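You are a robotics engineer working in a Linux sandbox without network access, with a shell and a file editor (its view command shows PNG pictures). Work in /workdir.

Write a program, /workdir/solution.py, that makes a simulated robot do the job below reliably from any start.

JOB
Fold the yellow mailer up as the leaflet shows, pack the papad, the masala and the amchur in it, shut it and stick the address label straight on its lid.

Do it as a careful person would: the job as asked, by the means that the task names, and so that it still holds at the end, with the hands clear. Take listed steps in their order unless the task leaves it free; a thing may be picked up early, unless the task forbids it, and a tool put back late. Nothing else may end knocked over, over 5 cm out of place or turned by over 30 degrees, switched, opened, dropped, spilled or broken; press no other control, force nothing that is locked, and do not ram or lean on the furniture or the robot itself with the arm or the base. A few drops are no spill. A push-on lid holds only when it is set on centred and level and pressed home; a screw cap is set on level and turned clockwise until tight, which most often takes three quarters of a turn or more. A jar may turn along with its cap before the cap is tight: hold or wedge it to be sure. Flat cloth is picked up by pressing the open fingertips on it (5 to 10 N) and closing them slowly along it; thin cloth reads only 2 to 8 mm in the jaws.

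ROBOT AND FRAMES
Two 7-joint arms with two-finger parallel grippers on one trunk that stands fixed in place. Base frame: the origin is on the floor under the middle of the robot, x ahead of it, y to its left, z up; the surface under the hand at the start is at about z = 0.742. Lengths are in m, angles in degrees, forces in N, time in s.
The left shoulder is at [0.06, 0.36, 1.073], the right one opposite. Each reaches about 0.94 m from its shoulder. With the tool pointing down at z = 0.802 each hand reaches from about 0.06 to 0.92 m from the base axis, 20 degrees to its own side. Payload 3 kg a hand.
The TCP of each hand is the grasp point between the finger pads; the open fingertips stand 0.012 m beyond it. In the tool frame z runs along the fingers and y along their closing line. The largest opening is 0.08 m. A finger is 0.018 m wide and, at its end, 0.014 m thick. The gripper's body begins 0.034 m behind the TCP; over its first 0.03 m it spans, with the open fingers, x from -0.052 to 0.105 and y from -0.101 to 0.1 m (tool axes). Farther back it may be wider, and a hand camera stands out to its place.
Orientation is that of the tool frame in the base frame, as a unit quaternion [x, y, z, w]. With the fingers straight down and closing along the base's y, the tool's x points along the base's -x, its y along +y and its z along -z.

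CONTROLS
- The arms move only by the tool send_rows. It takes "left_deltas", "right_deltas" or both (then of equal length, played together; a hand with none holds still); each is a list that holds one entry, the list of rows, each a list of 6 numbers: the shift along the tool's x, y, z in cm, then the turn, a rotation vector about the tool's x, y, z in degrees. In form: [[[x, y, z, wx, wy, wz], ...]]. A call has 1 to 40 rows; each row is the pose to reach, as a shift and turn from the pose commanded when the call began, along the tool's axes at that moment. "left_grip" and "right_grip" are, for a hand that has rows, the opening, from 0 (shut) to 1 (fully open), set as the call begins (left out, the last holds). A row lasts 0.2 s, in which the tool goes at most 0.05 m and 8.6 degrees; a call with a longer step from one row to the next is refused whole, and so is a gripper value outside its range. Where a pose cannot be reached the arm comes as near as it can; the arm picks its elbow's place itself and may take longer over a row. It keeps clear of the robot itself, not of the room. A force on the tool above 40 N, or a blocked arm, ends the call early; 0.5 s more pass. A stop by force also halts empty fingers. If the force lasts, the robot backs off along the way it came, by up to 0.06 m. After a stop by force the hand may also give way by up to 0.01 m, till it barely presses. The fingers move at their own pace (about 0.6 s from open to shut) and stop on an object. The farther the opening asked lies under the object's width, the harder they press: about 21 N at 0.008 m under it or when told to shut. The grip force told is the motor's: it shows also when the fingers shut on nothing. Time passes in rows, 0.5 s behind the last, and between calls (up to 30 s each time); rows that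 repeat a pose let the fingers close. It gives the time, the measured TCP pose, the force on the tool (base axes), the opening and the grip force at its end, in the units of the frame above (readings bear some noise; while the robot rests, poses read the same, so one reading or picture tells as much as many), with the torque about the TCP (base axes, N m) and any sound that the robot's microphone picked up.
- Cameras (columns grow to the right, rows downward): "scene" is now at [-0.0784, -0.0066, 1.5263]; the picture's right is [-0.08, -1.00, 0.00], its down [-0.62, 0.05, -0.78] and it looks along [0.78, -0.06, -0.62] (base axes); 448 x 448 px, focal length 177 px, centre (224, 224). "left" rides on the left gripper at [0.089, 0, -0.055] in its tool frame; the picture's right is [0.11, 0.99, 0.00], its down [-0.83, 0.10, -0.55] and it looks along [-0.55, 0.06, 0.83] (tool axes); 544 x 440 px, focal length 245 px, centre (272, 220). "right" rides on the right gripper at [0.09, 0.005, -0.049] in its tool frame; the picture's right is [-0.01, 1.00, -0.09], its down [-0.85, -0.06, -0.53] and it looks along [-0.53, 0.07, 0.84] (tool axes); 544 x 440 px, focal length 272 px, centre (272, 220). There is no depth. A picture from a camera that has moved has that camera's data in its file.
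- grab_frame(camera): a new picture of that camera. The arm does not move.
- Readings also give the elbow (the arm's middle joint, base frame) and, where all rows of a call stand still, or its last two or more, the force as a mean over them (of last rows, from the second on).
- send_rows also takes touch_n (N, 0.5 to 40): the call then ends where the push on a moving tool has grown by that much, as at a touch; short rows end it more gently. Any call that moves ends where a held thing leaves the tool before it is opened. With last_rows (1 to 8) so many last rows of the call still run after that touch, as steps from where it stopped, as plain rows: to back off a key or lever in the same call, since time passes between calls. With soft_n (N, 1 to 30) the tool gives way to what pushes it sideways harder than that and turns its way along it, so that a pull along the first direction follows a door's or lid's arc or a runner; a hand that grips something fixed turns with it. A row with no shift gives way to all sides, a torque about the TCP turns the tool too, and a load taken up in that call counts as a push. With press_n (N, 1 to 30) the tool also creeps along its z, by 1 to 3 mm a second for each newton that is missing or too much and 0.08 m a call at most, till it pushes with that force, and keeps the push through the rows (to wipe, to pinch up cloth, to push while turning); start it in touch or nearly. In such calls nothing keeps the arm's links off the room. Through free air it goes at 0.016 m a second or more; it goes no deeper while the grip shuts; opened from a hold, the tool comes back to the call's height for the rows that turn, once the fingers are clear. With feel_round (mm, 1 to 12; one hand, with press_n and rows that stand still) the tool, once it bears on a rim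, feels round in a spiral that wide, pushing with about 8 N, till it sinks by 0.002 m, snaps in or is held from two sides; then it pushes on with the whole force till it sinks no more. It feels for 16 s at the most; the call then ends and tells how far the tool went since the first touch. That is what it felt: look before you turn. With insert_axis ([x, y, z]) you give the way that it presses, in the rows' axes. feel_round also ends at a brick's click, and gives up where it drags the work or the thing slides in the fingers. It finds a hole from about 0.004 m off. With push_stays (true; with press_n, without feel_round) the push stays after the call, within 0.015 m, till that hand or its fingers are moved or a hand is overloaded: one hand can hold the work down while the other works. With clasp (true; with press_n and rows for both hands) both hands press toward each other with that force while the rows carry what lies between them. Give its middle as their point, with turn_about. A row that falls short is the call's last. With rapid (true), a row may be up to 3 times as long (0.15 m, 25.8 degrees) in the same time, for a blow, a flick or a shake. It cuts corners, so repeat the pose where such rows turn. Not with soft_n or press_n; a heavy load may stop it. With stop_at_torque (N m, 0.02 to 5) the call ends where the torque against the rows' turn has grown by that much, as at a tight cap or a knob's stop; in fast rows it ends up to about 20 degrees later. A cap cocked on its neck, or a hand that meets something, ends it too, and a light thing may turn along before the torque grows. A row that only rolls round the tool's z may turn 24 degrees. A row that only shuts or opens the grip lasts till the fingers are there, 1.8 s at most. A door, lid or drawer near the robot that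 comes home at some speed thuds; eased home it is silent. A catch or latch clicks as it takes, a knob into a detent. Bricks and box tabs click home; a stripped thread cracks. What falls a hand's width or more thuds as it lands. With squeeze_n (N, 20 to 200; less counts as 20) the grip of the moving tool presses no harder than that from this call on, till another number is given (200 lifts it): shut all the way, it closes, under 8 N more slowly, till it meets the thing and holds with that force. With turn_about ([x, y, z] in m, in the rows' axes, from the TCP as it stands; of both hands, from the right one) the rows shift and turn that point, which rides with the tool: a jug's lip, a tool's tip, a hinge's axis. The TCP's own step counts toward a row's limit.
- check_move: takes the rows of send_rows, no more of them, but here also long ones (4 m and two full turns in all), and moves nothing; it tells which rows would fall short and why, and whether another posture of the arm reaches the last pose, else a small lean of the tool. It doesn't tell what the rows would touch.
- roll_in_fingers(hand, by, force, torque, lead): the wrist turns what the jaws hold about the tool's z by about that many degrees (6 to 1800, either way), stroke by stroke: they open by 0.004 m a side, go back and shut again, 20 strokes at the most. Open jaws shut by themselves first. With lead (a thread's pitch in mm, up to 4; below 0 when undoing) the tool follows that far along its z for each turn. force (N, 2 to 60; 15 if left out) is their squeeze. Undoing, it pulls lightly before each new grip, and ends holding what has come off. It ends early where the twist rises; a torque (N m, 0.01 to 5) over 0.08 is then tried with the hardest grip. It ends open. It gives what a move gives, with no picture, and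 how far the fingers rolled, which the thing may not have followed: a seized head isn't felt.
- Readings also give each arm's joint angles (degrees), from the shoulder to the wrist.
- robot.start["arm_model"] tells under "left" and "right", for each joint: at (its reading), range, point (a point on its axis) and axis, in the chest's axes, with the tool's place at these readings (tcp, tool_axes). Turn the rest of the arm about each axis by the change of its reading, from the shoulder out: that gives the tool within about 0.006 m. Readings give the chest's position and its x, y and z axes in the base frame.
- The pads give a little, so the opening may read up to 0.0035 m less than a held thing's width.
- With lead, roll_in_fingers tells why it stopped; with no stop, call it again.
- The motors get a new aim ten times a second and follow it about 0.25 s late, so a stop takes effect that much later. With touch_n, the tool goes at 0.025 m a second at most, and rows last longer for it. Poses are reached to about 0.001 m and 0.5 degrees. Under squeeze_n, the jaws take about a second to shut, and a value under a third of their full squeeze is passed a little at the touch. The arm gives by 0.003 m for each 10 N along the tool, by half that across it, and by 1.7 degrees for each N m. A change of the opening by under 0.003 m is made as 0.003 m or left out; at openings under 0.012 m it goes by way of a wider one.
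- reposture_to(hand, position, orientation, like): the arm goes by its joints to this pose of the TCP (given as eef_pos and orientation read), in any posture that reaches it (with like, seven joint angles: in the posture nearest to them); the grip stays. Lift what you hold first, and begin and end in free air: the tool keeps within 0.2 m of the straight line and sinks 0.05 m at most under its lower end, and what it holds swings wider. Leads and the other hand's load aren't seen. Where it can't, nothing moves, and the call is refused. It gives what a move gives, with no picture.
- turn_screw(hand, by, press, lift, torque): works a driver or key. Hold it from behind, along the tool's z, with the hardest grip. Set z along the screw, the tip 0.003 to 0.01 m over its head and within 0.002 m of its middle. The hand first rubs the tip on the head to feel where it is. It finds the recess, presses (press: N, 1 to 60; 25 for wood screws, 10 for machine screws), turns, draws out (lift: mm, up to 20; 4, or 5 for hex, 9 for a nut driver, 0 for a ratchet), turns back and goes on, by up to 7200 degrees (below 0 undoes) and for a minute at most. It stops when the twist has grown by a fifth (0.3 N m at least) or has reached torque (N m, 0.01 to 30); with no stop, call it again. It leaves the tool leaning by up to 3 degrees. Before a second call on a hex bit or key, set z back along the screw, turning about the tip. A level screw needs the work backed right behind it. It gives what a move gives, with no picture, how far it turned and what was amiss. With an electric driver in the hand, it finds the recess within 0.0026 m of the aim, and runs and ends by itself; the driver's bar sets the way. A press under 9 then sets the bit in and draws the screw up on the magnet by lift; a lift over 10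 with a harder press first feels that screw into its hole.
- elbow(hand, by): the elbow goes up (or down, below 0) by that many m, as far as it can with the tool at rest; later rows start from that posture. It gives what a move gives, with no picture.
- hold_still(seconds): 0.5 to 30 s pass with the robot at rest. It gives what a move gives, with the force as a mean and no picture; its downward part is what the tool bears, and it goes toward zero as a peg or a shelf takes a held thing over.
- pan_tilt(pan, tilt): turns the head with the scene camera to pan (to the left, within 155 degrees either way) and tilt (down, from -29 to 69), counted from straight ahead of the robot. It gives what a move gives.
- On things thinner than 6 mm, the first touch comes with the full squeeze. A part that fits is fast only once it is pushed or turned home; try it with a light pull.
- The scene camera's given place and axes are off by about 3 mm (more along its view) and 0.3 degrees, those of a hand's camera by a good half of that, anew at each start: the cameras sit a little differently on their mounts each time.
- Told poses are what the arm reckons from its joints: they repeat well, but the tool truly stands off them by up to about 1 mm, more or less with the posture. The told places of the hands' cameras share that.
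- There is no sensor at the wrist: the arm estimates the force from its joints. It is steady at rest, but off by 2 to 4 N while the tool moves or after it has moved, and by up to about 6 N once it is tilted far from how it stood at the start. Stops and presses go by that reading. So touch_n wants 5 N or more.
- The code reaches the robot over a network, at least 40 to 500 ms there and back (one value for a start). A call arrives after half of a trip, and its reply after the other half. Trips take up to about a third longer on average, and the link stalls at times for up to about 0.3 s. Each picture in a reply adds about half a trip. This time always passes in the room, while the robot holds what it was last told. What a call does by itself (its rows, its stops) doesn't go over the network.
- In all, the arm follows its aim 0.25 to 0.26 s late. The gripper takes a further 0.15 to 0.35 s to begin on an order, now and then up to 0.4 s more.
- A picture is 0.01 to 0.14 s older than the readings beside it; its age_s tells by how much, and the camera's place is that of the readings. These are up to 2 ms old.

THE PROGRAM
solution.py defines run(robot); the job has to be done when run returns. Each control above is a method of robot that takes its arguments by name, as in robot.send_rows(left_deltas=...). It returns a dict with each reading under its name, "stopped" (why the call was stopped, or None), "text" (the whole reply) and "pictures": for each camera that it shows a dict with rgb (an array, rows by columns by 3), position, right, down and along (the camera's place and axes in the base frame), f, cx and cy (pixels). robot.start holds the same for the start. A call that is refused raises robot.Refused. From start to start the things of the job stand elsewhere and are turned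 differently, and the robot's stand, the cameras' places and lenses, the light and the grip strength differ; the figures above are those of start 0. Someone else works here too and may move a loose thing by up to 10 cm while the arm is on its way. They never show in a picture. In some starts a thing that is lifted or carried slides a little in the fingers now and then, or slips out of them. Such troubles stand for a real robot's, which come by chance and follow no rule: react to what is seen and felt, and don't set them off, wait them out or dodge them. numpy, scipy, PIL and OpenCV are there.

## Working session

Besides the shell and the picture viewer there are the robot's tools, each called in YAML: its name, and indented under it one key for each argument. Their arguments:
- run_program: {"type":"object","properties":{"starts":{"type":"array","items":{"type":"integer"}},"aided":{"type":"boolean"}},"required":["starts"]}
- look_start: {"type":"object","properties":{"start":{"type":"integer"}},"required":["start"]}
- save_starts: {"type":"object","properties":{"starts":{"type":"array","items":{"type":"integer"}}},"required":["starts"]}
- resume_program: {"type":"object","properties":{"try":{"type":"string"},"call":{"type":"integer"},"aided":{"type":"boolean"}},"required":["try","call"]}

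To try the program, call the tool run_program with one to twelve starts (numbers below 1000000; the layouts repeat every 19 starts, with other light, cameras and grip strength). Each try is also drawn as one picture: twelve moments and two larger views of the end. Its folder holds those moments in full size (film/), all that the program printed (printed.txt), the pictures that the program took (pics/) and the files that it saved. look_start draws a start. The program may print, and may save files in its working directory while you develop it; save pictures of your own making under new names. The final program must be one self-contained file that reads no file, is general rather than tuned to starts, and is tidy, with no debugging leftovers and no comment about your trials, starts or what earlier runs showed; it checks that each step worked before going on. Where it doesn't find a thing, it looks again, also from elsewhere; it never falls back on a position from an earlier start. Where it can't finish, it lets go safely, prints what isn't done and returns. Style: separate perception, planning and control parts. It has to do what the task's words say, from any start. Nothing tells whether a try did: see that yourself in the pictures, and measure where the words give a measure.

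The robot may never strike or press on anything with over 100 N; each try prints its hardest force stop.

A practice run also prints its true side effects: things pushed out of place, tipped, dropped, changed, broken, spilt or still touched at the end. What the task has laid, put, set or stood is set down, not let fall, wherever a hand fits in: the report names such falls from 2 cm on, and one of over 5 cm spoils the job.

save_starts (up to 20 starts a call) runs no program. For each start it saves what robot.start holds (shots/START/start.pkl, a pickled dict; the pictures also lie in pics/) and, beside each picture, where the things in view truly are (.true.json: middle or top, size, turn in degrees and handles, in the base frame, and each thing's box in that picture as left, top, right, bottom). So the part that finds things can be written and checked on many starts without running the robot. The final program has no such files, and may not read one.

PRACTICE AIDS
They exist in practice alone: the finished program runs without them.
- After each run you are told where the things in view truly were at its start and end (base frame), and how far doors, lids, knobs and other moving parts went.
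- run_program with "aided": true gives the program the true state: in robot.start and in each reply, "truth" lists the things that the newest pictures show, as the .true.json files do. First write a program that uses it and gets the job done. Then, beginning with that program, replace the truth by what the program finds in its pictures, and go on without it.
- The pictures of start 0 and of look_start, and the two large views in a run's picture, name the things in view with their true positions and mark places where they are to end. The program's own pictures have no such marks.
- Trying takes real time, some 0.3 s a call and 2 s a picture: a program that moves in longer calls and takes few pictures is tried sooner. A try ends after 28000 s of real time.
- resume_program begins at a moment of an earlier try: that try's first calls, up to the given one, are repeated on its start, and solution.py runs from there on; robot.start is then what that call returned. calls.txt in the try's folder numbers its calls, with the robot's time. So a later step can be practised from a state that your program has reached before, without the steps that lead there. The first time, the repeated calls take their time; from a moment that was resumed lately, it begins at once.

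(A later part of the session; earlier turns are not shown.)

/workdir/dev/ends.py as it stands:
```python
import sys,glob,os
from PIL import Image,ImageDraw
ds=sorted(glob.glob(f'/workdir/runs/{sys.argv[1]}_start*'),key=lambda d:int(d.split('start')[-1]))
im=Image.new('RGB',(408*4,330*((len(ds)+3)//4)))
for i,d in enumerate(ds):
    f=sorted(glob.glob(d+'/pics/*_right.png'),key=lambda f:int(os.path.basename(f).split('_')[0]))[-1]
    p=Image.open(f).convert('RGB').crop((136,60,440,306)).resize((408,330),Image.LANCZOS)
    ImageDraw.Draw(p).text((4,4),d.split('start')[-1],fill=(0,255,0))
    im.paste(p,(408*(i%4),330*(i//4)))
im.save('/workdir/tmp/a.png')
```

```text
truly, parts that move: yellow mailer right lid wing turns from 90 (shut) to 0 (open) degrees: 0 at the start, 0 to 155.3 on the way, 91.8 at the end; yellow mailer left inner wall turns from 90 (shut) to 0 (open) degrees: -0 at the start, -0 to 130.7 on the way, 91.5 at the end; yellow mailer right back ear turns from 90 (shut) to 0 (open) degrees: 0 at the start, -6.8 to 137 on the way, 89.5 at the end; yellow mailer lid turns from 90 (shut) to 0 (open) degrees: -0 at the start, -0 to 91.4 on the way, 91.4 at the end; yellow mailer left wall top turns from 90 (shut) to 0 (open) degrees: -0 at the start, -0.1 to 88.1 on the way, 87.8 at the end; yellow mailer back wall turns from 90 (shut) to 0 (open) degrees: -0 at the start, -0 to 91.3 on the way, 91.1 at the end; yellow mailer tuck flap turns from 90 (shut) to 0 (open) degrees: -0 at the start, -0 to 128 on the way, 88.2 at the end; yellow mailer left back ear turns from 90 (shut) to 0 (open) degrees: 0 at the start, -6.8 to 134.8 on the way, 89.5 at the end
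The mailer is folded, packed, shut and labelled.

start 158: the program ran to its end; ended at 1068 s after 578 calls; force stops 0; side effects: none; picture: runs/105_start158/film.png
truly, at the start (base frame, m): yellow mailer middle [0.46, 0.011, 0.733], turned -69.0 degrees; papad middle [0.339, 0.372, 0.741], turned -91.0 degrees; yellow mailer inside top [0.464, 0.013, 0.734], turned -69.0 degrees; masala middle [0.564, 0.322, 0.742], turned 120.0 degrees; amchur middle [0.515, 0.475, 0.742], turned -163.0 degrees; address label middle [0.7, -0.265, 0.807], turned -93.0 degrees; yellow mailer right outer wall middle [0.505, -0.105, 0.733], turned to -0.0 degrees (shut 90.0, open 0.0); yellow mailer right front ear middle [0.428, -0.123, 0.733], turned to -0.0 degrees (shut 90.0, open 0.0); yellow mailer right wall top middle [0.517, -0.136, 0.733], turned to -0.0 degrees (shut 90.0, open 0.0); yellow mailer right back ear middle [0.575, -0.066, 0.733], turned to 0.0 degrees (shut 90.0, open 0.0); yellow mailer front wall middle [0.385, -0.018, 0.733], turned to 0.0 degrees (shut 90.0, open 0.0); yellow mailer right inner wall middle [0.529, -0.166, 0.733], turned to -0.0 degrees (shut 90.0, open 0.0); yellow mailer back wall middle [0.535, 0.04, 0.733], turned to -0.0 degrees (shut 90.0, open 0.0); yellow mailer right lid wing middle [0.647, -0.029, 0.733], turned to 0.0 degrees (shut 90.0, open 0.0); yellow mailer lid middle [0.609, 0.069, 0.733], turned to -0.0 degrees (shut 90.0, open 0.0); yellow mailer left outer wall middle [0.415, 0.127, 0.733], turned to -0.0 degrees (shut 90.0, open 0.0)
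truly, at the end (base frame, m): address label middle [0.472, -0.081, 0.792], turned -77.0 degrees; yellow mailer left wall top middle [0.448, 0.03, 0.793], turned to 86.0 degrees (shut 90.0, open 0.0); yellow mailer right wall top middle [0.487, -0.149, 0.792], turned to 92.7 degrees (shut 90.0, open 0.0); yellow mailer left lid wing middle [0.451, 0.022, 0.769], turned to 90.4 degrees (shut 90.0, open 0.0); yellow mailer right lid wing middle [0.486, -0.14, 0.769], turned to 90.7 degrees (shut 90.0, open 0.0); yellow mailer left outer wall middle [0.447, 0.033, 0.763], turned to 89.5 degrees (shut 90.0, open 0.0); yellow mailer right outer wall middle [0.488, -0.152, 0.763], turned to 89.5 degrees (shut 90.0, open 0.0); yellow mailer left inner wall middle [0.449, 0.026, 0.764], turned to 93.3 degrees (shut 90.0, open 0.0); yellow mailer right inner wall middle [0.486, -0.145, 0.763], turned to 86.6 degrees (shut 90.0, open 0.0); yellow mailer lid middle [0.468, -0.059, 0.79], turned to 91.5 degrees (shut 90.0, open 0.0); yellow mailer front wall middle [0.417, -0.07, 0.762], turned to 89.3 degrees (shut 90.0, open 0.0); yellow mailer tuck flap middle [0.42, -0.07, 0.762], turned to 88.1 degrees (shut 90.0, open 0.0); yellow mailer back wall middle [0.516, -0.049, 0.763], turned to 91.1 degrees (shut 90.0, open 0.0); label feeder middle [0.746, -0.268, 0.769], turned -93.0 degrees
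truly, parts that move: yellow mailer right outer wall turns from 90 (shut) to 0 (open) degrees: -0 at the start, -1.6 to 90.5 on the way, 89.5 at the end; yellow mailer right front ear turns from 90 (shut) to 0 (open) degrees: -0 at the start, -13.9 to 139.4 on the way, 89.4 at the end; yellow mailer right wall top turns from 90 (shut) to 0 (open) degrees: -0 at the start, -0.3 to 93.5 on the way, 92.7 at the end; yellow mailer right back ear turns from 90 (shut) to 0 (open) degrees: 0 at the start, -7.2 to 136.5 on the way, 89.4 at the end; yellow mailer front wall turns from 90 (shut) to 0 (open) degrees: 0 at the start, 0 to 141.4 on the way, 89.3 at the end; yellow mailer right inner wall turns from 90 (shut) to 0 (open) degrees: -0 at the start, -0 to 123.2 on the way, 86.6 at the end; yellow mailer back wall turns from 90 (shut) to 0 (open) degrees: -0 at the start, -0 to 91.3 on the way, 91.1 at the end; yellow mailer right lid wing turns from 90 (shut) to 0 (open) degrees: 0 at the start, 0 to 154.4 on the way, 90.7 at the end
While trying to put the papad aside: an arm does not reach
While trying to put the papad aside: an arm does not reach
The mailer is folded, packed, shut and labelled.

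start 159: the program ran to its end; ended at 1126 s after 607 calls; force stops 0; side effects: none; picture: runs/105_start159/film.png
truly, at the start (base frame, m): yellow mailer middle [0.618, -0.073, 0.737], turned -139.0 degrees; papad middle [0.833, 0.246, 0.745], turned -178.0 degrees; yellow mailer inside top [0.621, -0.077, 0.738], turned -139.0 degrees; masala middle [0.527, 0.329, 0.745], turned -19.0 degrees; amchur middle [0.623, 0.155, 0.745], turned -63.0 degrees; address label middle [0.811, -0.42, 0.811], turned -82.0 degrees; yellow mailer right back ear middle [0.597, -0.206, 0.737], turned to 0.0 degrees (shut 90.0, open 0.0); yellow mailer right lid wing middle [0.662, -0.266, 0.737], turned to -0.0 degrees (shut 90.0, open 0.0); yellow mailer right outer wall middle [0.533, -0.148, 0.737], turned to -0.0 degrees (shut 90.0, open 0.0); yellow mailer right wall top middle [0.507, -0.171, 0.737], turned to 0.0 degrees (shut 90.0, open 0.0); yellow mailer back wall middle [0.676, -0.139, 0.737], turned to 0.0 degrees (shut 90.0, open 0.0); yellow mailer right inner wall middle [0.482, -0.193, 0.737], turned to 0.0 degrees (shut 90.0, open 0.0); yellow mailer lid middle [0.733, -0.204, 0.737], turned to 0.0 degrees (shut 90.0, open 0.0); yellow mailer right front ear middle [0.483, -0.077, 0.737], turned to -0.0 degrees (shut 90.0, open 0.0); yellow mailer tuck flap middle [0.787, -0.266, 0.737], turned to -0.0 degrees (shut 90.0, open 0.0); yellow mailer front wall middle [0.56, -0.008, 0.737], turned to -0.0 degrees (shut 90.0, open 0.0)
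truly, at the end (base frame, m): address label middle [0.543, -0.106, 0.798], turned -79.0 degrees; yellow mailer right wall top middle [0.555, -0.163, 0.799], turned to 93.9 degrees (shut 90.0, open 0.0); yellow mailer left wall top middle [0.525, -0.008, 0.8], turned to 78.0 degrees (shut 90.0, open 0.0); yellow mailer right lid wing middle [0.554, -0.154, 0.774], turned to 92.9 degrees (shut 90.0, open 0.0); yellow mailer right outer wall middle [0.555, -0.167, 0.768], turned to 89.6 degrees (shut 90.0, open 0.0); yellow mailer right inner wall middle [0.554, -0.16, 0.768], turned to 85.4 degrees (shut 90.0, open 0.0); yellow mailer left lid wing middle [0.528, -0.017, 0.774], turned to 92.9 degrees (shut 90.0, open 0.0); yellow mailer left outer wall middle [0.524, -0.005, 0.768], turned to 89.7 degrees (shut 90.0, open 0.0); yellow mailer left inner wall middle [0.526, -0.012, 0.77], turned to 101.2 degrees (shut 90.0, open 0.0); yellow mailer lid middle [0.54, -0.086, 0.796], turned to 91.5 degrees (shut 90.0, open 0.0); yellow mailer front wall middle [0.484, -0.096, 0.767], turned to 89.4 degrees (shut 90.0, open 0.0); yellow mailer back wall middle [0.595, -0.075, 0.768], turned to 90.9 degrees (shut 90.0, open 0.0); label feeder middle [0.855, -0.414, 0.773], turned -82.0 degrees
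truly, parts that move: yellow mailer right back ear turns from 90 (shut) to 0 (open) degrees: 0 at the start, -5.8 to 138.8 on the way, 89.5 at the end; yellow mailer right lid wing turns from 90 (shut) to 0 (open) degrees: -0 at the start, -0 to 156.6 on the way, 92.9 at the end; yellow mailer right outer wall turns from 90 (shut) to 0 (open) degrees: -0 at the start, -1 to 90.4 on the way, 89.6 at the end; yellow mailer right wall top turns from 90 (shut) to 0 (open) degrees: 0 at the start, -0.2 to 99.3 on the way, 93.9 at the end; yellow mailer back wall turns from 90 (shut) to 0 (open) degrees: 0 at the start, 0 to 91.2 on the way, 90.9 at the end; yellow mailer right inner wall turns from 90 (shut) to 0 (open) degrees: 0 at the start, 0 to 110.4 on the way, 85.4 at the end; yellow mailer lid turns from 90 (shut) to 0 (open) degrees: 0 at the start, -0.1 to 91.5 on the way, 91.5 at the end; yellow mailer right front ear turns from 90 (shut) to 0 (open) degrees: -0 at the start, -12.3 to 140.5 on the way, 89.5 at the end
The mailer is folded, packed, shut and labelled.

start 160: the program ran to its end; ended at 1022 s after 551 calls; force stops 2, the hardest at 40 N; side effects: none; picture: runs/105_start160/film.png
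truly, at the start (base frame, m): yellow mailer middle [0.551, 0.026, 0.733], turned -74.0 degrees; papad middle [0.637, 0.236, 0.741], turned -68.0 degrees; yellow mailer inside top [0.555, 0.027, 0.735], turned -74.0 degrees; masala middle [0.648, 0.404, 0.742], turned 126.0 degrees; amchur middle [0.548, 0.358, 0.742], turned -1.0 degrees; address label middle [0.659, -0.322, 0.807], turned -44.0 degrees; label feeder middle [0.691, -0.289, 0.769], turned -44.0 degrees; yellow mailer right inner wall middle [0.599, -0.138, 0.733], turned to -0.0 degrees (shut 90.0, open 0.0); yellow mailer right wall top middle [0.591, -0.109, 0.733], turned to -0.0 degrees (shut 90.0, open 0.0); yellow mailer right outer wall middle [0.582, -0.08, 0.733], turned to -0.0 degrees (shut 90.0, open 0.0); yellow mailer right back ear middle [0.657, -0.049, 0.733], turned to 0.0 degrees (shut 90.0, open 0.0); yellow mailer left inner wall middle [0.502, 0.19, 0.733], turned to -0.0 degrees (shut 90.0, open 0.0); yellow mailer left back ear middle [0.599, 0.146, 0.733], turned to 0.0 degrees (shut 90.0, open 0.0); yellow mailer right front ear middle [0.503, -0.095, 0.733], turned to -0.0 degrees (shut 90.0, open 0.0); yellow mailer left wall top middle [0.511, 0.161, 0.733], turned to -0.0 degrees (shut 90.0, open 0.0); yellow mailer left lid wing middle [0.68, 0.159, 0.733], turned to 0.0 degrees (shut 90.0, open 0.0)
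truly, at the end (base frame, m): address label middle [0.518, 0.079, 0.788], turned -88.0 degrees; yellow mailer left wall top middle [0.513, 0.177, 0.789], turned to 82.7 degrees (shut 90.0, open 0.0); yellow mailer right wall top middle [0.522, 0.019, 0.789], turned to 81.2 degrees (shut 90.0, open 0.0); yellow mailer left lid wing middle [0.515, 0.168, 0.766], turned to 91.4 degrees (shut 90.0, open 0.0); yellow mailer left outer wall middle [0.513, 0.18, 0.761], turned to 89.5 degrees (shut 90.0, open 0.0); yellow mailer left inner wall middle [0.513, 0.173, 0.763], turned to 96.5 degrees (shut 90.0, open 0.0); yellow mailer right outer wall middle [0.523, 0.016, 0.761], turned to 89.6 degrees (shut 90.0, open 0.0); yellow mailer right lid wing middle [0.523, 0.028, 0.766], turned to 92.4 degrees (shut 90.0, open 0.0); yellow mailer right inner wall middle [0.522, 0.023, 0.763], turned to 97.9 degrees (shut 90.0, open 0.0); yellow mailer lid middle [0.518, 0.098, 0.786], turned to 91.5 degrees (shut 90.0, open 0.0); yellow mailer front wall middle [0.464, 0.095, 0.761], turned to 89.4 degrees (shut 90.0, open 0.0); yellow mailer tuck flap middle [0.467, 0.095, 0.76], turned to 88.0 degrees (shut 90.0, open 0.0); yellow mailer back wall middle [0.571, 0.101, 0.761], turned to 91.0 degrees (shut 90.0, open 0.0); label feeder middle [0.691, -0.289, 0.769], turned -44.0 degrees
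truly, parts that move: yellow mailer right inner wall turns from 90 (shut) to 0 (open) degrees: -0 at the start, -0 to 129.3 on the way, 97.9 at the end; yellow mailer right wall top turns from 90 (shut) to 0 (open) degrees: -0 at the start, -0.2 to 81.3 on the way, 81.2 at the end; yellow mailer right outer wall turns from 90 (shut) to 0 (open) degrees: -0 at the start, -1.3 to 90.6 on the way, 89.6 at the end; yellow mailer right back ear turns from 90 (shut) to 0 (open) degrees: 0 at the start, -6.2 to 137.6 on the way, 89.5 at the end; yellow mailer left inner wall turns from 90 (shut) to 0 (open) degrees: -0 at the start, -0 to 131 on the way, 96.5 at the end; yellow mailer left back ear turns from 90 (shut) to 0 (open) degrees: 0 at the start, -6.2 to 136.6 on the way, 89.5 at the end; yellow mailer right front ear turns from 90 (shut) to 0 (open) degrees: -0 at the start, -11.1 to 138.9 on the way, 89.5 at the end; yellow mailer left wall top turns from 90 (shut) to 0 (open) degrees: -0 at the start, -0.2 to 82.8 on the way, 82.7 at the end
The mailer is folded, packed, shut and labelled.

start 161: the program ran to its end; ended at 1135 s after 590 calls; force stops 0; side effects: none; picture: runs/105_start161/film.png
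truly, at the start (base frame, m): yellow mailer middle [0.451, -0.283, 0.737], turned -119.0 degrees; papad middle [0.514, 0.102, 0.744], turned 157.0 degrees; yellow mailer inside top [0.455, -0.285, 0.738], turned -119.0 degrees; masala middle [0.525, -0.001, 0.745], turned -111.0 degrees; amchur middle [0.764, -0.08, 0.746], turned 90.0 degrees; address label middle [0.633, -0.643, 0.811], turned -130.0 degrees; yellow mailer right outer wall middle [0.397, -0.383, 0.737], turned to -0.0 degrees (shut 90.0, open 0.0); yellow mailer right wall top middle [0.381, -0.412, 0.737], turned to -0.0 degrees (shut 90.0, open 0.0); yellow mailer right front ear middle [0.329, -0.335, 0.737], turned to -0.0 degrees (shut 90.0, open 0.0); yellow mailer right inner wall middle [0.365, -0.44, 0.737], turned to -0.0 degrees (shut 90.0, open 0.0); yellow mailer right back ear middle [0.474, -0.414, 0.737], turned to 0.0 degrees (shut 90.0, open 0.0); yellow mailer front wall middle [0.378, -0.243, 0.737], turned to 0.0 degrees (shut 90.0, open 0.0); yellow mailer back wall middle [0.525, -0.323, 0.737], turned to -0.0 degrees (shut 90.0, open 0.0); yellow mailer right lid wing middle [0.553, -0.446, 0.737], turned to 0.0 degrees (shut 90.0, open 0.0); yellow mailer lid middle [0.598, -0.363, 0.737], turned to -0.0 degrees (shut 90.0, open 0.0); yellow mailer left outer wall middle [0.506, -0.183, 0.737], turned to -0.0 degrees (shut 90.0, open 0.0)
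truly, at the end (base frame, m): address label middle [0.539, -0.183, 0.796], turned -81.0 degrees; yellow mailer right wall top middle [0.549, -0.242, 0.797], turned to 80.4 degrees (shut 90.0, open 0.0); yellow mailer left wall top middle [0.523, -0.082, 0.797], turned to 81.7 degrees (shut 90.0, open 0.0); yellow mailer right lid wing middle [0.549, -0.233, 0.773], turned to 92.3 degrees (shut 90.0, open 0.0); yellow mailer right outer wall middle [0.55, -0.245, 0.767], turned to 89.6 degrees (shut 90.0, open 0.0); yellow mailer right inner wall middle [0.549, -0.238, 0.769], turned to 98.8 degrees (shut 90.0, open 0.0); yellow mailer left lid wing middle [0.526, -0.091, 0.773], turned to 90.9 degrees (shut 90.0, open 0.0); yellow mailer left outer wall middle [0.523, -0.079, 0.767], turned to 89.6 degrees (shut 90.0, open 0.0); yellow mailer left inner wall middle [0.524, -0.086, 0.769], turned to 97.5 degrees (shut 90.0, open 0.0); yellow mailer lid middle [0.537, -0.162, 0.794], turned to 91.5 degrees (shut 90.0, open 0.0); yellow mailer front wall middle [0.483, -0.171, 0.767], turned to 89.4 degrees (shut 90.0, open 0.0); yellow mailer back wall middle [0.589, -0.154, 0.767], turned to 91.0 degrees (shut 90.0, open 0.0); mailer leaflet middle [0.86, -0.393, 0.868], turned -103.0 degrees; label feeder middle [0.668, -0.672, 0.773], turned -130.0 degrees
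truly, parts that move: yellow mailer right outer wall turns from 90 (shut) to 0 (open) degrees: -0 at the start, -1.2 to 90.4 on the way, 89.6 at the end; yellow mailer right wall top turns from 90 (shut) to 0 (open) degrees: -0 at the start, -0.2 to 99.4 on the way, 80.4 at the end; yellow mailer right front ear turns from 90 (shut) to 0 (open) degrees: -0 at the start, -13.7 to 138.8 on the way, 89.5 at the end; yellow mailer right inner wall turns from 90 (shut) to 0 (open) degrees: -0 at the start, -0 to 110.6 on the way, 98.8 at the end; yellow mailer right back ear turns from 90 (shut) to 0 (open) degrees: 0 at the start, -6.3 to 137.6 on the way, 89.5 at the end; yellow mailer front wall turns from 90 (shut) to 0 (open) degrees: 0 at the start, 0 to 141.4 on the way, 89.4 at the end; yellow mailer back wall turns from 90 (shut) to 0 (open) degrees: -0 at the start, -0 to 91.3 on the way, 91 at the end; yellow mailer right lid wing turns from 90 (shut) to 0 (open) degrees: 0 at the start, 0 to 156.2 on the way, 92.3 at the end
While trying to put the masala aside: the masala is no longer there
The mailer is folded, packed, shut and labelled.

start 162: the program ran to its end; ended at 903 s after 501 calls; force stops 0; side effects: none; picture: runs/105_start162/film.png
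truly, at the start (base frame, m): yellow mailer middle [0.453, -0.186, 0.732], turned -55.0 degrees; papad middle [0.606, 0.092, 0.739], turned 74.0 degrees; yellow mailer inside top [0.457, -0.184, 0.734], turned -55.0 degrees; masala middle [0.515, 0.133, 0.741], turned -119.0 degrees; amchur middle [0.669, 0.17, 0.741], turned 61.0 degrees; address label middle [0.511, -0.513, 0.806], turned -91.0 degrees; yellow mailer left lid wing middle [0.536, -0.011, 0.732], turned to 0.0 degrees (shut 90.0, open 0.0); yellow mailer right outer wall middle [0.52, -0.281, 0.732], turned to -0.0 degrees (shut 90.0, open 0.0); yellow mailer right front ear middle [0.446, -0.32, 0.732], turned to -0.0 degrees (shut 90.0, open 0.0); yellow mailer right wall top middle [0.539, -0.308, 0.732], turned to -0.0 degrees (shut 90.0, open 0.0); yellow mailer tuck flap middle [0.656, -0.043, 0.732], turned to -0.0 degrees (shut 90.0, open 0.0); yellow mailer right inner wall middle [0.558, -0.335, 0.732], turned to -0.0 degrees (shut 90.0, open 0.0); yellow mailer front wall middle [0.384, -0.235, 0.732], turned to 0.0 degrees (shut 90.0, open 0.0); yellow mailer right back ear middle [0.582, -0.224, 0.732], turned to 0.0 degrees (shut 90.0, open 0.0); yellow mailer left back ear middle [0.461, -0.052, 0.732], turned to 0.0 degrees (shut 90.0, open 0.0); yellow mailer lid middle [0.591, -0.089, 0.732], turned to -0.0 degrees (shut 90.0, open 0.0)
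truly, at the end (base frame, m): yellow mailer middle [0.483, -0.045, 0.732], turned -76.0 degrees; papad middle [0.678, 0.156, 0.76], turned 124.0 degrees; yellow mailer inside top [0.488, -0.044, 0.734], turned -76.0 degrees; masala middle [0.583, 0.165, 0.741], turned -103.0 degrees; amchur middle [0.669, 0.17, 0.741], turned 61.0 degrees; address label middle [0.511, -0.513, 0.806], turned -91.0 degrees; yellow mailer left lid wing middle [0.512, 0.061, 0.846], turned to -1.3 degrees (shut 90.0, open 0.0); yellow mailer right lid wing middle [0.558, -0.125, 0.846], turned to 0.0 degrees (shut 90.0, open 0.0); yellow mailer tuck flap middle [0.531, -0.033, 0.925], turned to -0.0 degrees (shut 90.0, open 0.0); yellow mailer left wall top middle [0.464, 0.034, 0.793], turned to 87.7 degrees (shut 90.0, open 0.0); yellow mailer right wall top middle [0.503, -0.124, 0.793], turned to 93.6 degrees (shut 90.0, open 0.0); yellow mailer lid middle [0.535, -0.032, 0.846], turned to 3.8 degrees (shut 90.0, open 0.0); yellow mailer left outer wall middle [0.463, 0.038, 0.763], turned to 89.5 degrees (shut 90.0, open 0.0); yellow mailer right front ear middle [0.473, -0.132, 0.761], turned to 89.5 degrees (shut 90.0, open 0.0); yellow mailer right outer wall middle [0.504, -0.128, 0.763], turned to 89.5 degrees (shut 90.0, open 0.0); yellow mailer left inner wall middle [0.465, 0.031, 0.764], turned to 91.6 degrees (shut 90.0, open 0.0)
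truly, parts that move: yellow mailer left lid wing turns from 90 (shut) to 0 (open) degrees: 0 at the start, -1.4 to 12.1 on the way, -1.3 at the end; yellow mailer right outer wall turns from 90 (shut) to 0 (open) degrees: -0 at the start, -1.3 to 90.4 on the way, 89.5 at the end; yellow mailer right front ear turns from 90 (shut) to 0 (open) degrees: -0 at the start, -13.7 to 140.3 on the way, 89.5 at the end; yellow mailer right wall top turns from 90 (shut) to 0 (open) degrees: -0 at the start, -0.2 to 99.1 on the way, 93.6 at the end; yellow mailer tuck flap turns from 90 (shut) to 0 (open) degrees: -0 at the start, -0 to -0 on the way, -0 at the end; yellow mailer right inner wall turns from 90 (shut) to 0 (open) degrees: -0 at the start, -0 to 112.7 on the way, 85.7 at the end; yellow mailer front wall turns from 90 (shut) to 0 (open) degrees: 0 at the start, 0 to 141.3 on the way, 89.2 at the end; yellow mailer right back ear turns from 90 (shut) to 0 (open) degrees: 0 at the start, -6.2 to 136.8 on the way, 89.5 at the end
While trying to pack the papad: stopped in row 10 (left hand): the held thing left the tool; the commanded pose is now the measured one
While trying to pack the papad: the papad is no longer there
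While trying to pack the papad: the papad is no longer there
While trying to pack the papad: the papad is no longer there
While trying to pack the papad: the papad is no longer there
While trying to pack the papad: the papad is no longer there
While trying to pack the papad: the papad is no longer there
While trying to pack the papad: the papad is no longer there
Not done: pack the papad; pack the masala; pack the amchur; fold in the right wing; fold in the left wing; fold the flap; shut the lid; turn the box for labelling; take the label; lay the label on the lid; press the label on straight

start 163: the program ran to its end; ended at 1228 s after 598 calls; force stops 0; side effects: none; picture: runs/105_start163/film.png
truly, at the start (base frame, m): yellow mailer middle [0.6, -0.261, 0.74], turned 27.0 degrees; papad middle [0.69, 0.031, 0.748], turned 87.0 degrees; yellow mailer inside top [0.599, -0.257, 0.741], turned 27.0 degrees; masala middle [0.817, 0.105, 0.749], turned -166.0 degrees; amchur middle [0.78, -0.087, 0.748], turned 135.0 degrees; address label middle [0.629, -0.625, 0.814], turned -101.0 degrees; yellow mailer left inner wall middle [0.442, -0.341, 0.74], turned to -0.0 degrees (shut 90.0, open 0.0); yellow mailer left wall top middle [0.47, -0.327, 0.74], turned to -0.0 degrees (shut 90.0, open 0.0); yellow mailer left outer wall middle [0.497, -0.313, 0.74], turned to -0.0 degrees (shut 90.0, open 0.0); yellow mailer tuck flap middle [0.494, -0.05, 0.74], turned to -0.0 degrees (shut 90.0, open 0.0); yellow mailer left front ear middle [0.541, -0.38, 0.74], turned to -0.0 degrees (shut 90.0, open 0.0); yellow mailer left back ear middle [0.469, -0.238, 0.74], turned to 0.0 degrees (shut 90.0, open 0.0); yellow mailer lid middle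 [0.528, -0.118, 0.74], turned to -0.0 degrees (shut 90.0, open 0.0); yellow mailer left lid wing middle [0.442, -0.161, 0.74], turned to 0.0 degrees (shut 90.0, open 0.0); yellow mailer front wall middle [0.637, -0.333, 0.74], turned to 0.0 degrees (shut 90.0, open 0.0); yellow mailer right lid wing middle [0.614, -0.074, 0.74], turned to 0.0 degrees (shut 90.0, open 0.0)
truly, at the end (base frame, m): address label middle [0.589, -0.092, 0.795], turned -85.0 degrees; yellow mailer right wall top middle [0.593, -0.154, 0.795], turned to 94.0 degrees (shut 90.0, open 0.0); yellow mailer left wall top middle [0.58, 0.014, 0.796], turned to 80.4 degrees (shut 90.0, open 0.0); yellow mailer right lid wing middle [0.594, -0.145, 0.773], turned to 91.5 degrees (shut 90.0, open 0.0); yellow mailer right outer wall middle [0.593, -0.157, 0.768], turned to 89.5 degrees (shut 90.0, open 0.0); yellow mailer right inner wall middle [0.593, -0.15, 0.768], turned to 85.2 degrees (shut 90.0, open 0.0); yellow mailer left lid wing middle [0.582, 0.006, 0.773], turned to 91.4 degrees (shut 90.0, open 0.0); yellow mailer left outer wall middle [0.58, 0.018, 0.768], turned to 89.6 degrees (shut 90.0, open 0.0); yellow mailer left inner wall middle [0.581, 0.011, 0.769], turned to 98.7 degrees (shut 90.0, open 0.0); yellow mailer lid middle [0.587, -0.07, 0.793], turned to 91.5 degrees (shut 90.0, open 0.0); yellow mailer front wall middle [0.533, -0.074, 0.767], turned to 89.4 degrees (shut 90.0, open 0.0); yellow mailer tuck flap middle [0.536, -0.073, 0.767], turned to 88.0 degrees (shut 90.0, open 0.0); yellow mailer back wall middle [0.639, -0.066, 0.768], turned to 90.8 degrees (shut 90.0, open 0.0); mailer leaflet middle [0.948, -0.304, 0.871], turned -98.0 degrees
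truly, parts that move: yellow mailer left inner wall turns from 90 (shut) to 0 (open) degrees: -0 at the start, -0 to 130.1 on the way, 98.7 at the end; yellow mailer left wall top turns from 90 (shut) to 0 (open) degrees: -0 at the start, -0.1 to 80.6 on the way, 80.4 at the end; yellow mailer left outer wall turns from 90 (shut) to 0 (open) degrees: -0 at the start, -0 to 90.5 on the way, 89.6 at the end; yellow mailer tuck flap turns from 90 (shut) to 0 (open) degrees: -0 at the start, -0 to 127.5 on the way, 88 at the end; yellow mailer left front ear turns from 90 (shut) to 0 (open) degrees: -0 at the start, -8.3 to 139.9 on the way, 89.5 at the end; yellow mailer left back ear turns from 90 (shut) to 0 (open) degrees: 0 at the start, -6 to 137.1 on the way, 89.5 at the end; yellow mailer lid turns from 90 (shut) to 0 (open) degrees: -0 at the start, -0 to 91.5 on the way, 91.5 at the end; yellow mailer left lid wing turns from 90 (shut) to 0 (open) degrees: 0 at the start, -1.4 to 153.6 on the way, 91.4 at the end
The mailer is folded, packed, shut and labelled.

start 164: the program ran to its end; ended at 1241 s after 542 calls; force stops 0; side effects: none; picture: runs/105_start164/film.png
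truly, at the start (base frame, m): yellow mailer middle [0.499, 0.002, 0.74], turned -89.0 degrees; papad middle [0.479, 0.264, 0.748], turned 58.0 degrees; yellow mailer inside top [0.503, 0.002, 0.742], turned -89.0 degrees; masala middle [0.614, 0.383, 0.749], turned -118.0 degrees; amchur middle [0.48, 0.42, 0.749], turned 93.0 degrees; address label middle [0.695, -0.302, 0.814], turned -103.0 degrees; yellow mailer right back ear middle [0.579, -0.11, 0.74], turned to 0.0 degrees (shut 90.0, open 0.0); yellow mailer right lid wing middle [0.657, -0.097, 0.74], turned to 0.0 degrees (shut 90.0, open 0.0); yellow mailer right outer wall middle [0.502, -0.12, 0.74], turned to -0.0 degrees (shut 90.0, open 0.0); yellow mailer right wall top middle [0.503, -0.15, 0.74], turned to -0.0 degrees (shut 90.0, open 0.0); yellow mailer right inner wall middle [0.504, -0.18, 0.74], turned to 0.0 degrees (shut 90.0, open 0.0); yellow mailer back wall middle [0.578, 0.004, 0.74], turned to -0.0 degrees (shut 90.0, open 0.0); yellow mailer lid middle [0.654, 0.006, 0.74], turned to -0.0 degrees (shut 90.0, open 0.0); yellow mailer right front ear middle [0.425, -0.114, 0.74], turned to -0.0 degrees (shut 90.0, open 0.0); yellow mailer tuck flap middle [0.727, 0.008, 0.74], turned to -0.0 degrees (shut 90.0, open 0.0); label feeder middle [0.739, -0.312, 0.776], turned -103.0 degrees
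truly, at the end (base frame, m): address label middle [0.484, -0.06, 0.794], turned -83.0 degrees; yellow mailer left wall top middle [0.465, 0.054, 0.794], turned to 85.9 degrees (shut 90.0, open 0.0); yellow mailer right wall top middle [0.49, -0.129, 0.794], turned to 93.8 degrees (shut 90.0, open 0.0); yellow mailer right lid wing middle [0.49, -0.12, 0.772], turned to 89.9 degrees (shut 90.0, open 0.0); yellow mailer left lid wing middle [0.467, 0.046, 0.772], turned to 88.8 degrees (shut 90.0, open 0.0); yellow mailer right outer wall middle [0.491, -0.132, 0.767], turned to 89.5 degrees (shut 90.0, open 0.0); yellow mailer left outer wall middle [0.464, 0.057, 0.767], turned to 89.5 degrees (shut 90.0, open 0.0); yellow mailer left inner wall middle [0.465, 0.05, 0.768], turned to 93.3 degrees (shut 90.0, open 0.0); yellow mailer right inner wall middle [0.49, -0.125, 0.768], turned to 85.4 degrees (shut 90.0, open 0.0); yellow mailer lid middle [0.478, -0.037, 0.792], turned to 91.5 degrees (shut 90.0, open 0.0); yellow mailer front wall middle [0.426, -0.045, 0.767], turned to 89.4 degrees (shut 90.0, open 0.0); yellow mailer tuck flap middle [0.429, -0.044, 0.766], turned to 88.0 degrees (shut 90.0, open 0.0); yellow mailer back wall middle [0.528, -0.03, 0.767], turned to 91.1 degrees (shut 90.0, open 0.0); label feeder middle [0.739, -0.312, 0.776], turned -103.0 degrees
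truly, parts that move: yellow mailer right back ear turns from 90 (shut) to 0 (open) degrees: 0 at the start, -6.8 to 135.6 on the way, 89.4 at the end; yellow mailer right lid wing turns from 90 (shut) to 0 (open) degrees: 0 at the start, 0 to 151.3 on the way, 89.9 at the end; yellow mailer right outer wall turns from 90 (shut) to 0 (open) degrees: -0 at the start, -1.3 to 90.5 on the way, 89.5 at the end; yellow mailer right wall top turns from 90 (shut) to 0 (open) degrees: -0 at the start, -0.2 to 98.3 on the way, 93.8 at the end; yellow mailer right inner wall turns from 90 (shut) to 0 (open) degrees: 0 at the start, 0 to 108.9 on the way, 85.4 at the end; yellow mailer back wall turns from 90 (shut) to 0 (open) degrees: -0 at the start, -0 to 91.4 on the way, 91.1 at the end; yellow mailer lid turns from 90 (shut) to 0 (open) degrees: -0 at the start, -1.1 to 91.5 on the way, 91.5 at the end; yellow mailer right front ear turns from 90 (shut) to 0 (open) degrees: -0 at the start, -10.4 to 139.6 on the way, 89.4 at the end
While trying to pack the amchur: the amchur is no longer there
The mailer is folded, packed, shut and labelled.

start 165: the program ran to its end; ended at 1089 s after 602 calls; force stops 1, the hardest at 40 N; side effects: none; picture: runs/105_start165/film.png
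truly, at the start (base frame, m): yellow mailer middle [0.721, -0.013, 0.733], turned 64.0 degrees; papad middle [0.802, 0.337, 0.741], turned 59.0 degrees; yellow mailer inside top [0.717, -0.012, 0.735], turned 64.0 degrees; masala middle [0.71, 0.343, 0.742], turned -147.0 degrees; amchur middle [0.718, 0.251, 0.742], turned -22.0 degrees; address label middle [0.636, -0.282, 0.807], turned -111.0 degrees; label feeder middle [0.678, -0.298, 0.769], turned -111.0 degrees; yellow mailer left wall top middle [0.659, -0.143, 0.733], turned to -0.0 degrees (shut 90.0, open 0.0); yellow mailer left inner wall middle [0.646, -0.17, 0.733], turned to 0.0 degrees (shut 90.0, open 0.0); yellow mailer left outer wall middle [0.672, -0.116, 0.733], turned to -0.0 degrees (shut 90.0, open 0.0); yellow mailer left front ear middle [0.746, -0.142, 0.733], turned to -0.0 degrees (shut 90.0, open 0.0); yellow mailer left back ear middle [0.605, -0.074, 0.733], turned to 0.0 degrees (shut 90.0, open 0.0); yellow mailer front wall middle [0.793, -0.048, 0.733], turned to 0.0 degrees (shut 90.0, open 0.0); yellow mailer back wall middle [0.649, 0.021, 0.733], turned to -0.0 degrees (shut 90.0, open 0.0); yellow mailer left lid wing middle [0.537, -0.03, 0.733], turned to 0.0 degrees (shut 90.0, open 0.0); yellow mailer right lid wing middle [0.618, 0.14, 0.733], turned to 0.0 degrees (shut 90.0, open 0.0)
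truly, at the end (base frame, m): address label middle [0.715, 0.084, 0.788], turned -77.0 degrees; yellow mailer left wall top middle [0.692, 0.185, 0.789], turned to 78.1 degrees (shut 90.0, open 0.0); yellow mailer right wall top middle [0.728, 0.024, 0.788], turned to 94.2 degrees (shut 90.0, open 0.0); yellow mailer left lid wing middle [0.695, 0.178, 0.766], turned to 89.6 degrees (shut 90.0, open 0.0); yellow mailer right lid wing middle [0.728, 0.032, 0.766], turned to 89.5 degrees (shut 90.0, open 0.0); yellow mailer left outer wall middle [0.691, 0.188, 0.761], turned to 89.6 degrees (shut 90.0, open 0.0); yellow mailer right outer wall middle [0.729, 0.021, 0.761], turned to 89.5 degrees (shut 90.0, open 0.0); yellow mailer left inner wall middle [0.692, 0.181, 0.763], turned to 101.0 degrees (shut 90.0, open 0.0); yellow mailer right inner wall middle [0.728, 0.028, 0.761], turned to 85.0 degrees (shut 90.0, open 0.0); yellow mailer lid middle [0.711, 0.105, 0.786], turned to 91.5 degrees (shut 90.0, open 0.0); yellow mailer front wall middle [0.659, 0.093, 0.76], turned to 89.4 degrees (shut 90.0, open 0.0); yellow mailer tuck flap middle [0.662, 0.094, 0.76], turned to 88.0 degrees (shut 90.0, open 0.0); yellow mailer back wall middle [0.761, 0.116, 0.761], turned to 90.8 degrees (shut 90.0, open 0.0); label feeder middle [0.678, -0.298, 0.769], turned -111.0 degrees; mailer leaflet middle [1.093, -0.07, 0.864], turned -95.0 degrees
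truly, parts that move: yellow mailer left wall top turns from 90 (shut) to 0 (open) degrees: -0 at the start, -0.1 to 79.8 on the way, 78.1 at the end; yellow mailer left inner wall turns from 90 (shut) to 0 (open) degrees: 0 at the start, 0 to 128.3 on the way, 101 at the end; yellow mailer left outer wall turns from 90 (shut) to 0 (open) degrees: -0 at the start, -0 to 90.5 on the way, 89.6 at the end; yellow mailer left front ear turns from 90 (shut) to 0 (open) degrees: -0 at the start, -13.1 to 139.8 on the way, 89.5 at the end; yellow mailer left back ear turns from 90 (shut) to 0 (open) degrees: 0 at the start, -6.7 to 137.7 on the way, 89.5 at the end; yellow mailer front wall turns from 90 (shut) to 0 (open) degrees: 0 at the start, 0 to 141 on the way, 89.4 at the end; yellow mailer back wall turns from 90 (shut) to 0 (open) degrees: -0 at the start, -0 to 91.4 on the way, 90.8 at the end; yellow mailer left lid wing turns from 90 (shut) to 0 (open) degrees: 0 at the start, -1.4 to 151.9 on the way, 89.6 at the end
The mailer is folded, packed, shut and labelled.

start 166: the program ran to its end; ended at 1003 s after 531 calls; force stops 1, the hardest at 40 N; side effects: none; picture: runs/105_start166/film.png
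truly, at the start (base frame, m): yellow mailer middle [0.519, 0.13, 0.75], turned -119.0 degrees; papad middle [0.534, 0.441, 0.757], turned -22.0 degrees; yellow mailer inside top [0.522, 0.128, 0.752], turned -119.0 degrees; masala middle [0.685, 0.382, 0.759], turned 148.0 degrees; amchur middle [0.445, 0.396, 0.758], turned -7.0 degrees; address label middle [0.748, -0.248, 0.824], turned -48.0 degrees; yellow mailer right back ear middle [0.536, -0.006, 0.75], turned to 0.0 degrees (shut 90.0, open 0.0); yellow mailer right lid wing middle [0.614, -0.039, 0.75], turned to 0.0 degrees (shut 90.0, open 0.0); yellow mailer right outer wall middle [0.46, 0.025, 0.75], turned to -0.0 degrees (shut 90.0, open 0.0); yellow mailer right wall top middle [0.444, -0.004, 0.75], turned to -0.0 degrees (shut 90.0, open 0.0); yellow mailer right inner wall middle [0.428, -0.033, 0.75], turned to -0.0 degrees (shut 90.0, open 0.0); yellow mailer back wall middle [0.592, 0.09, 0.75], turned to -0.0 degrees (shut 90.0, open 0.0); yellow mailer lid middle [0.663, 0.05, 0.75], turned to -0.0 degrees (shut 90.0, open 0.0); yellow mailer right front ear middle [0.394, 0.074, 0.75], turned to -0.0 degrees (shut 90.0, open 0.0); yellow mailer left inner wall middle [0.61, 0.293, 0.75], turned to -0.0 degrees (shut 90.0, open 0.0); yellow mailer left front ear middle [0.501, 0.266, 0.75], turned to -0.0 degrees (shut 90.0, open 0.0)
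truly, at the end (base frame, m): address label middle [0.527, -0.054, 0.81], turned -80.0 degrees; yellow mailer right wall top middle [0.536, -0.12, 0.811], turned to 89.4 degrees (shut 90.0, open 0.0); yellow mailer left wall top middle [0.504, 0.051, 0.811], turned to 84.6 degrees (shut 90.0, open 0.0); yellow mailer right lid wing middle [0.535, -0.112, 0.786], turned to 91.4 degrees (shut 90.0, open 0.0); yellow mailer right outer wall middle [0.536, -0.124, 0.781], turned to 89.5 degrees (shut 90.0, open 0.0); yellow mailer left lid wing middle [0.506, 0.043, 0.786], turned to 91.1 degrees (shut 90.0, open 0.0); yellow mailer left outer wall middle [0.503, 0.055, 0.781], turned to 89.6 degrees (shut 90.0, open 0.0); yellow mailer right inner wall middle [0.535, -0.117, 0.781], turned to 90.0 degrees (shut 90.0, open 0.0); yellow mailer left inner wall middle [0.505, 0.048, 0.782], turned to 94.7 degrees (shut 90.0, open 0.0); yellow mailer lid middle [0.52, -0.034, 0.808], turned to 91.5 degrees (shut 90.0, open 0.0); yellow mailer front wall middle [0.467, -0.044, 0.78], turned to 89.4 degrees (shut 90.0, open 0.0); yellow mailer tuck flap middle [0.47, -0.044, 0.779], turned to 88.1 degrees (shut 90.0, open 0.0); yellow mailer back wall middle [0.571, -0.025, 0.781], turned to 91.1 degrees (shut 90.0, open 0.0); label feeder middle [0.782, -0.218, 0.786], turned -48.0 degrees
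truly, parts that move: yellow mailer right back ear turns from 90 (shut) to 0 (open) degrees: 0 at the start, -6.9 to 134.7 on the way, 89.5 at the end; yellow mailer right lid wing turns from 90 (shut) to 0 (open) degrees: 0 at the start, 0 to 155.1 on the way, 91.4 at the end; yellow mailer right outer wall turns from 90 (shut) to 0 (open) degrees: -0 at the start, -1.4 to 90.5 on the way, 89.5 at the end; yellow mailer right wall top turns from 90 (shut) to 0 (open) degrees: -0 at the start, -0.2 to 90.2 on the way, 89.4 at the end; yellow mailer right inner wall turns from 90 (shut) to 0 (open) degrees: -0 at the start, -0 to 132.3 on the way, 90 at the end; yellow mailer back wall turns from 90 (shut) to 0 (open) degrees: -0 at the start, -0 to 91.3 on the way, 91.1 at the end; yellow mailer lid turns from 90 (shut) to 0 (open) degrees: -0 at the start, -0 to 91.5 on the way, 91.5 at the end; yellow mailer right front ear turns from 90 (shut) to 0 (open) degrees: -0 at the start, -11.6 to 141 on the way, 89.5 at the end
The mailer is folded, packed, shut and labelled.
```

```bash
cd /workdir && python3 dev/ends.py 105 && ls tmp/a.png && ls runs/105_start162/pics | tail -40 && tail -30 runs/105_start162/calls.txt | cut -c1-160
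```

```text
tmp/a.png
488_scene.json
488_scene.png
490_left.json
490_left.png
491_right.json
491_right.png
492_scene.json
492_scene.png
496_left.json
496_left.png
498_left.json
498_left.png
500_left.json
500_left.png
506_left.json
506_left.png
507_right.json
507_right.png
508_scene.json
508_scene.png
512_left.json
512_left.png
513_right.json
513_right.png
514_scene.json
514_scene.png
518_left.json
518_left.png
520_left.json
520_left.png
522_left.json
522_left.png
524_left.json
524_left.png
530_left.json
530_left.png
531_right.json
531_right.png
532_scene.json
532_scene.png
472 864.6 s grab_frame
473 864.8 s grab_frame
474 867.5 s reposture_to
475 868.5 s reposture_to
476 870.6 s send_rows
477 870.7 s grab_frame
478 870.9 s grab_frame
479 871.1 s grab_frame
480 873.7 s send_rows
481 878.1 s send_rows
482 880.6 s send_rows
483 880.7 s grab_frame
484 882.9 s send_rows
485 883.0 s grab_frame
486 886.1 s send_rows
487 886.2 s grab_frame
488 888.0 s send_rows
489 888.1 s grab_frame
490 890.0 s send_rows
491 892.5 s send_rows
492 895.1 s send_rows
493 896.9 s send_rows
494 897.8 s send_rows
495 897.9 s grab_frame
496 898.1 s grab_frame
497 898.3 s grab_frame
498 900.5 s send_rows
499 901.4 s send_rows
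500 902.2 s send_rows
501 903.0 s send_rows
```

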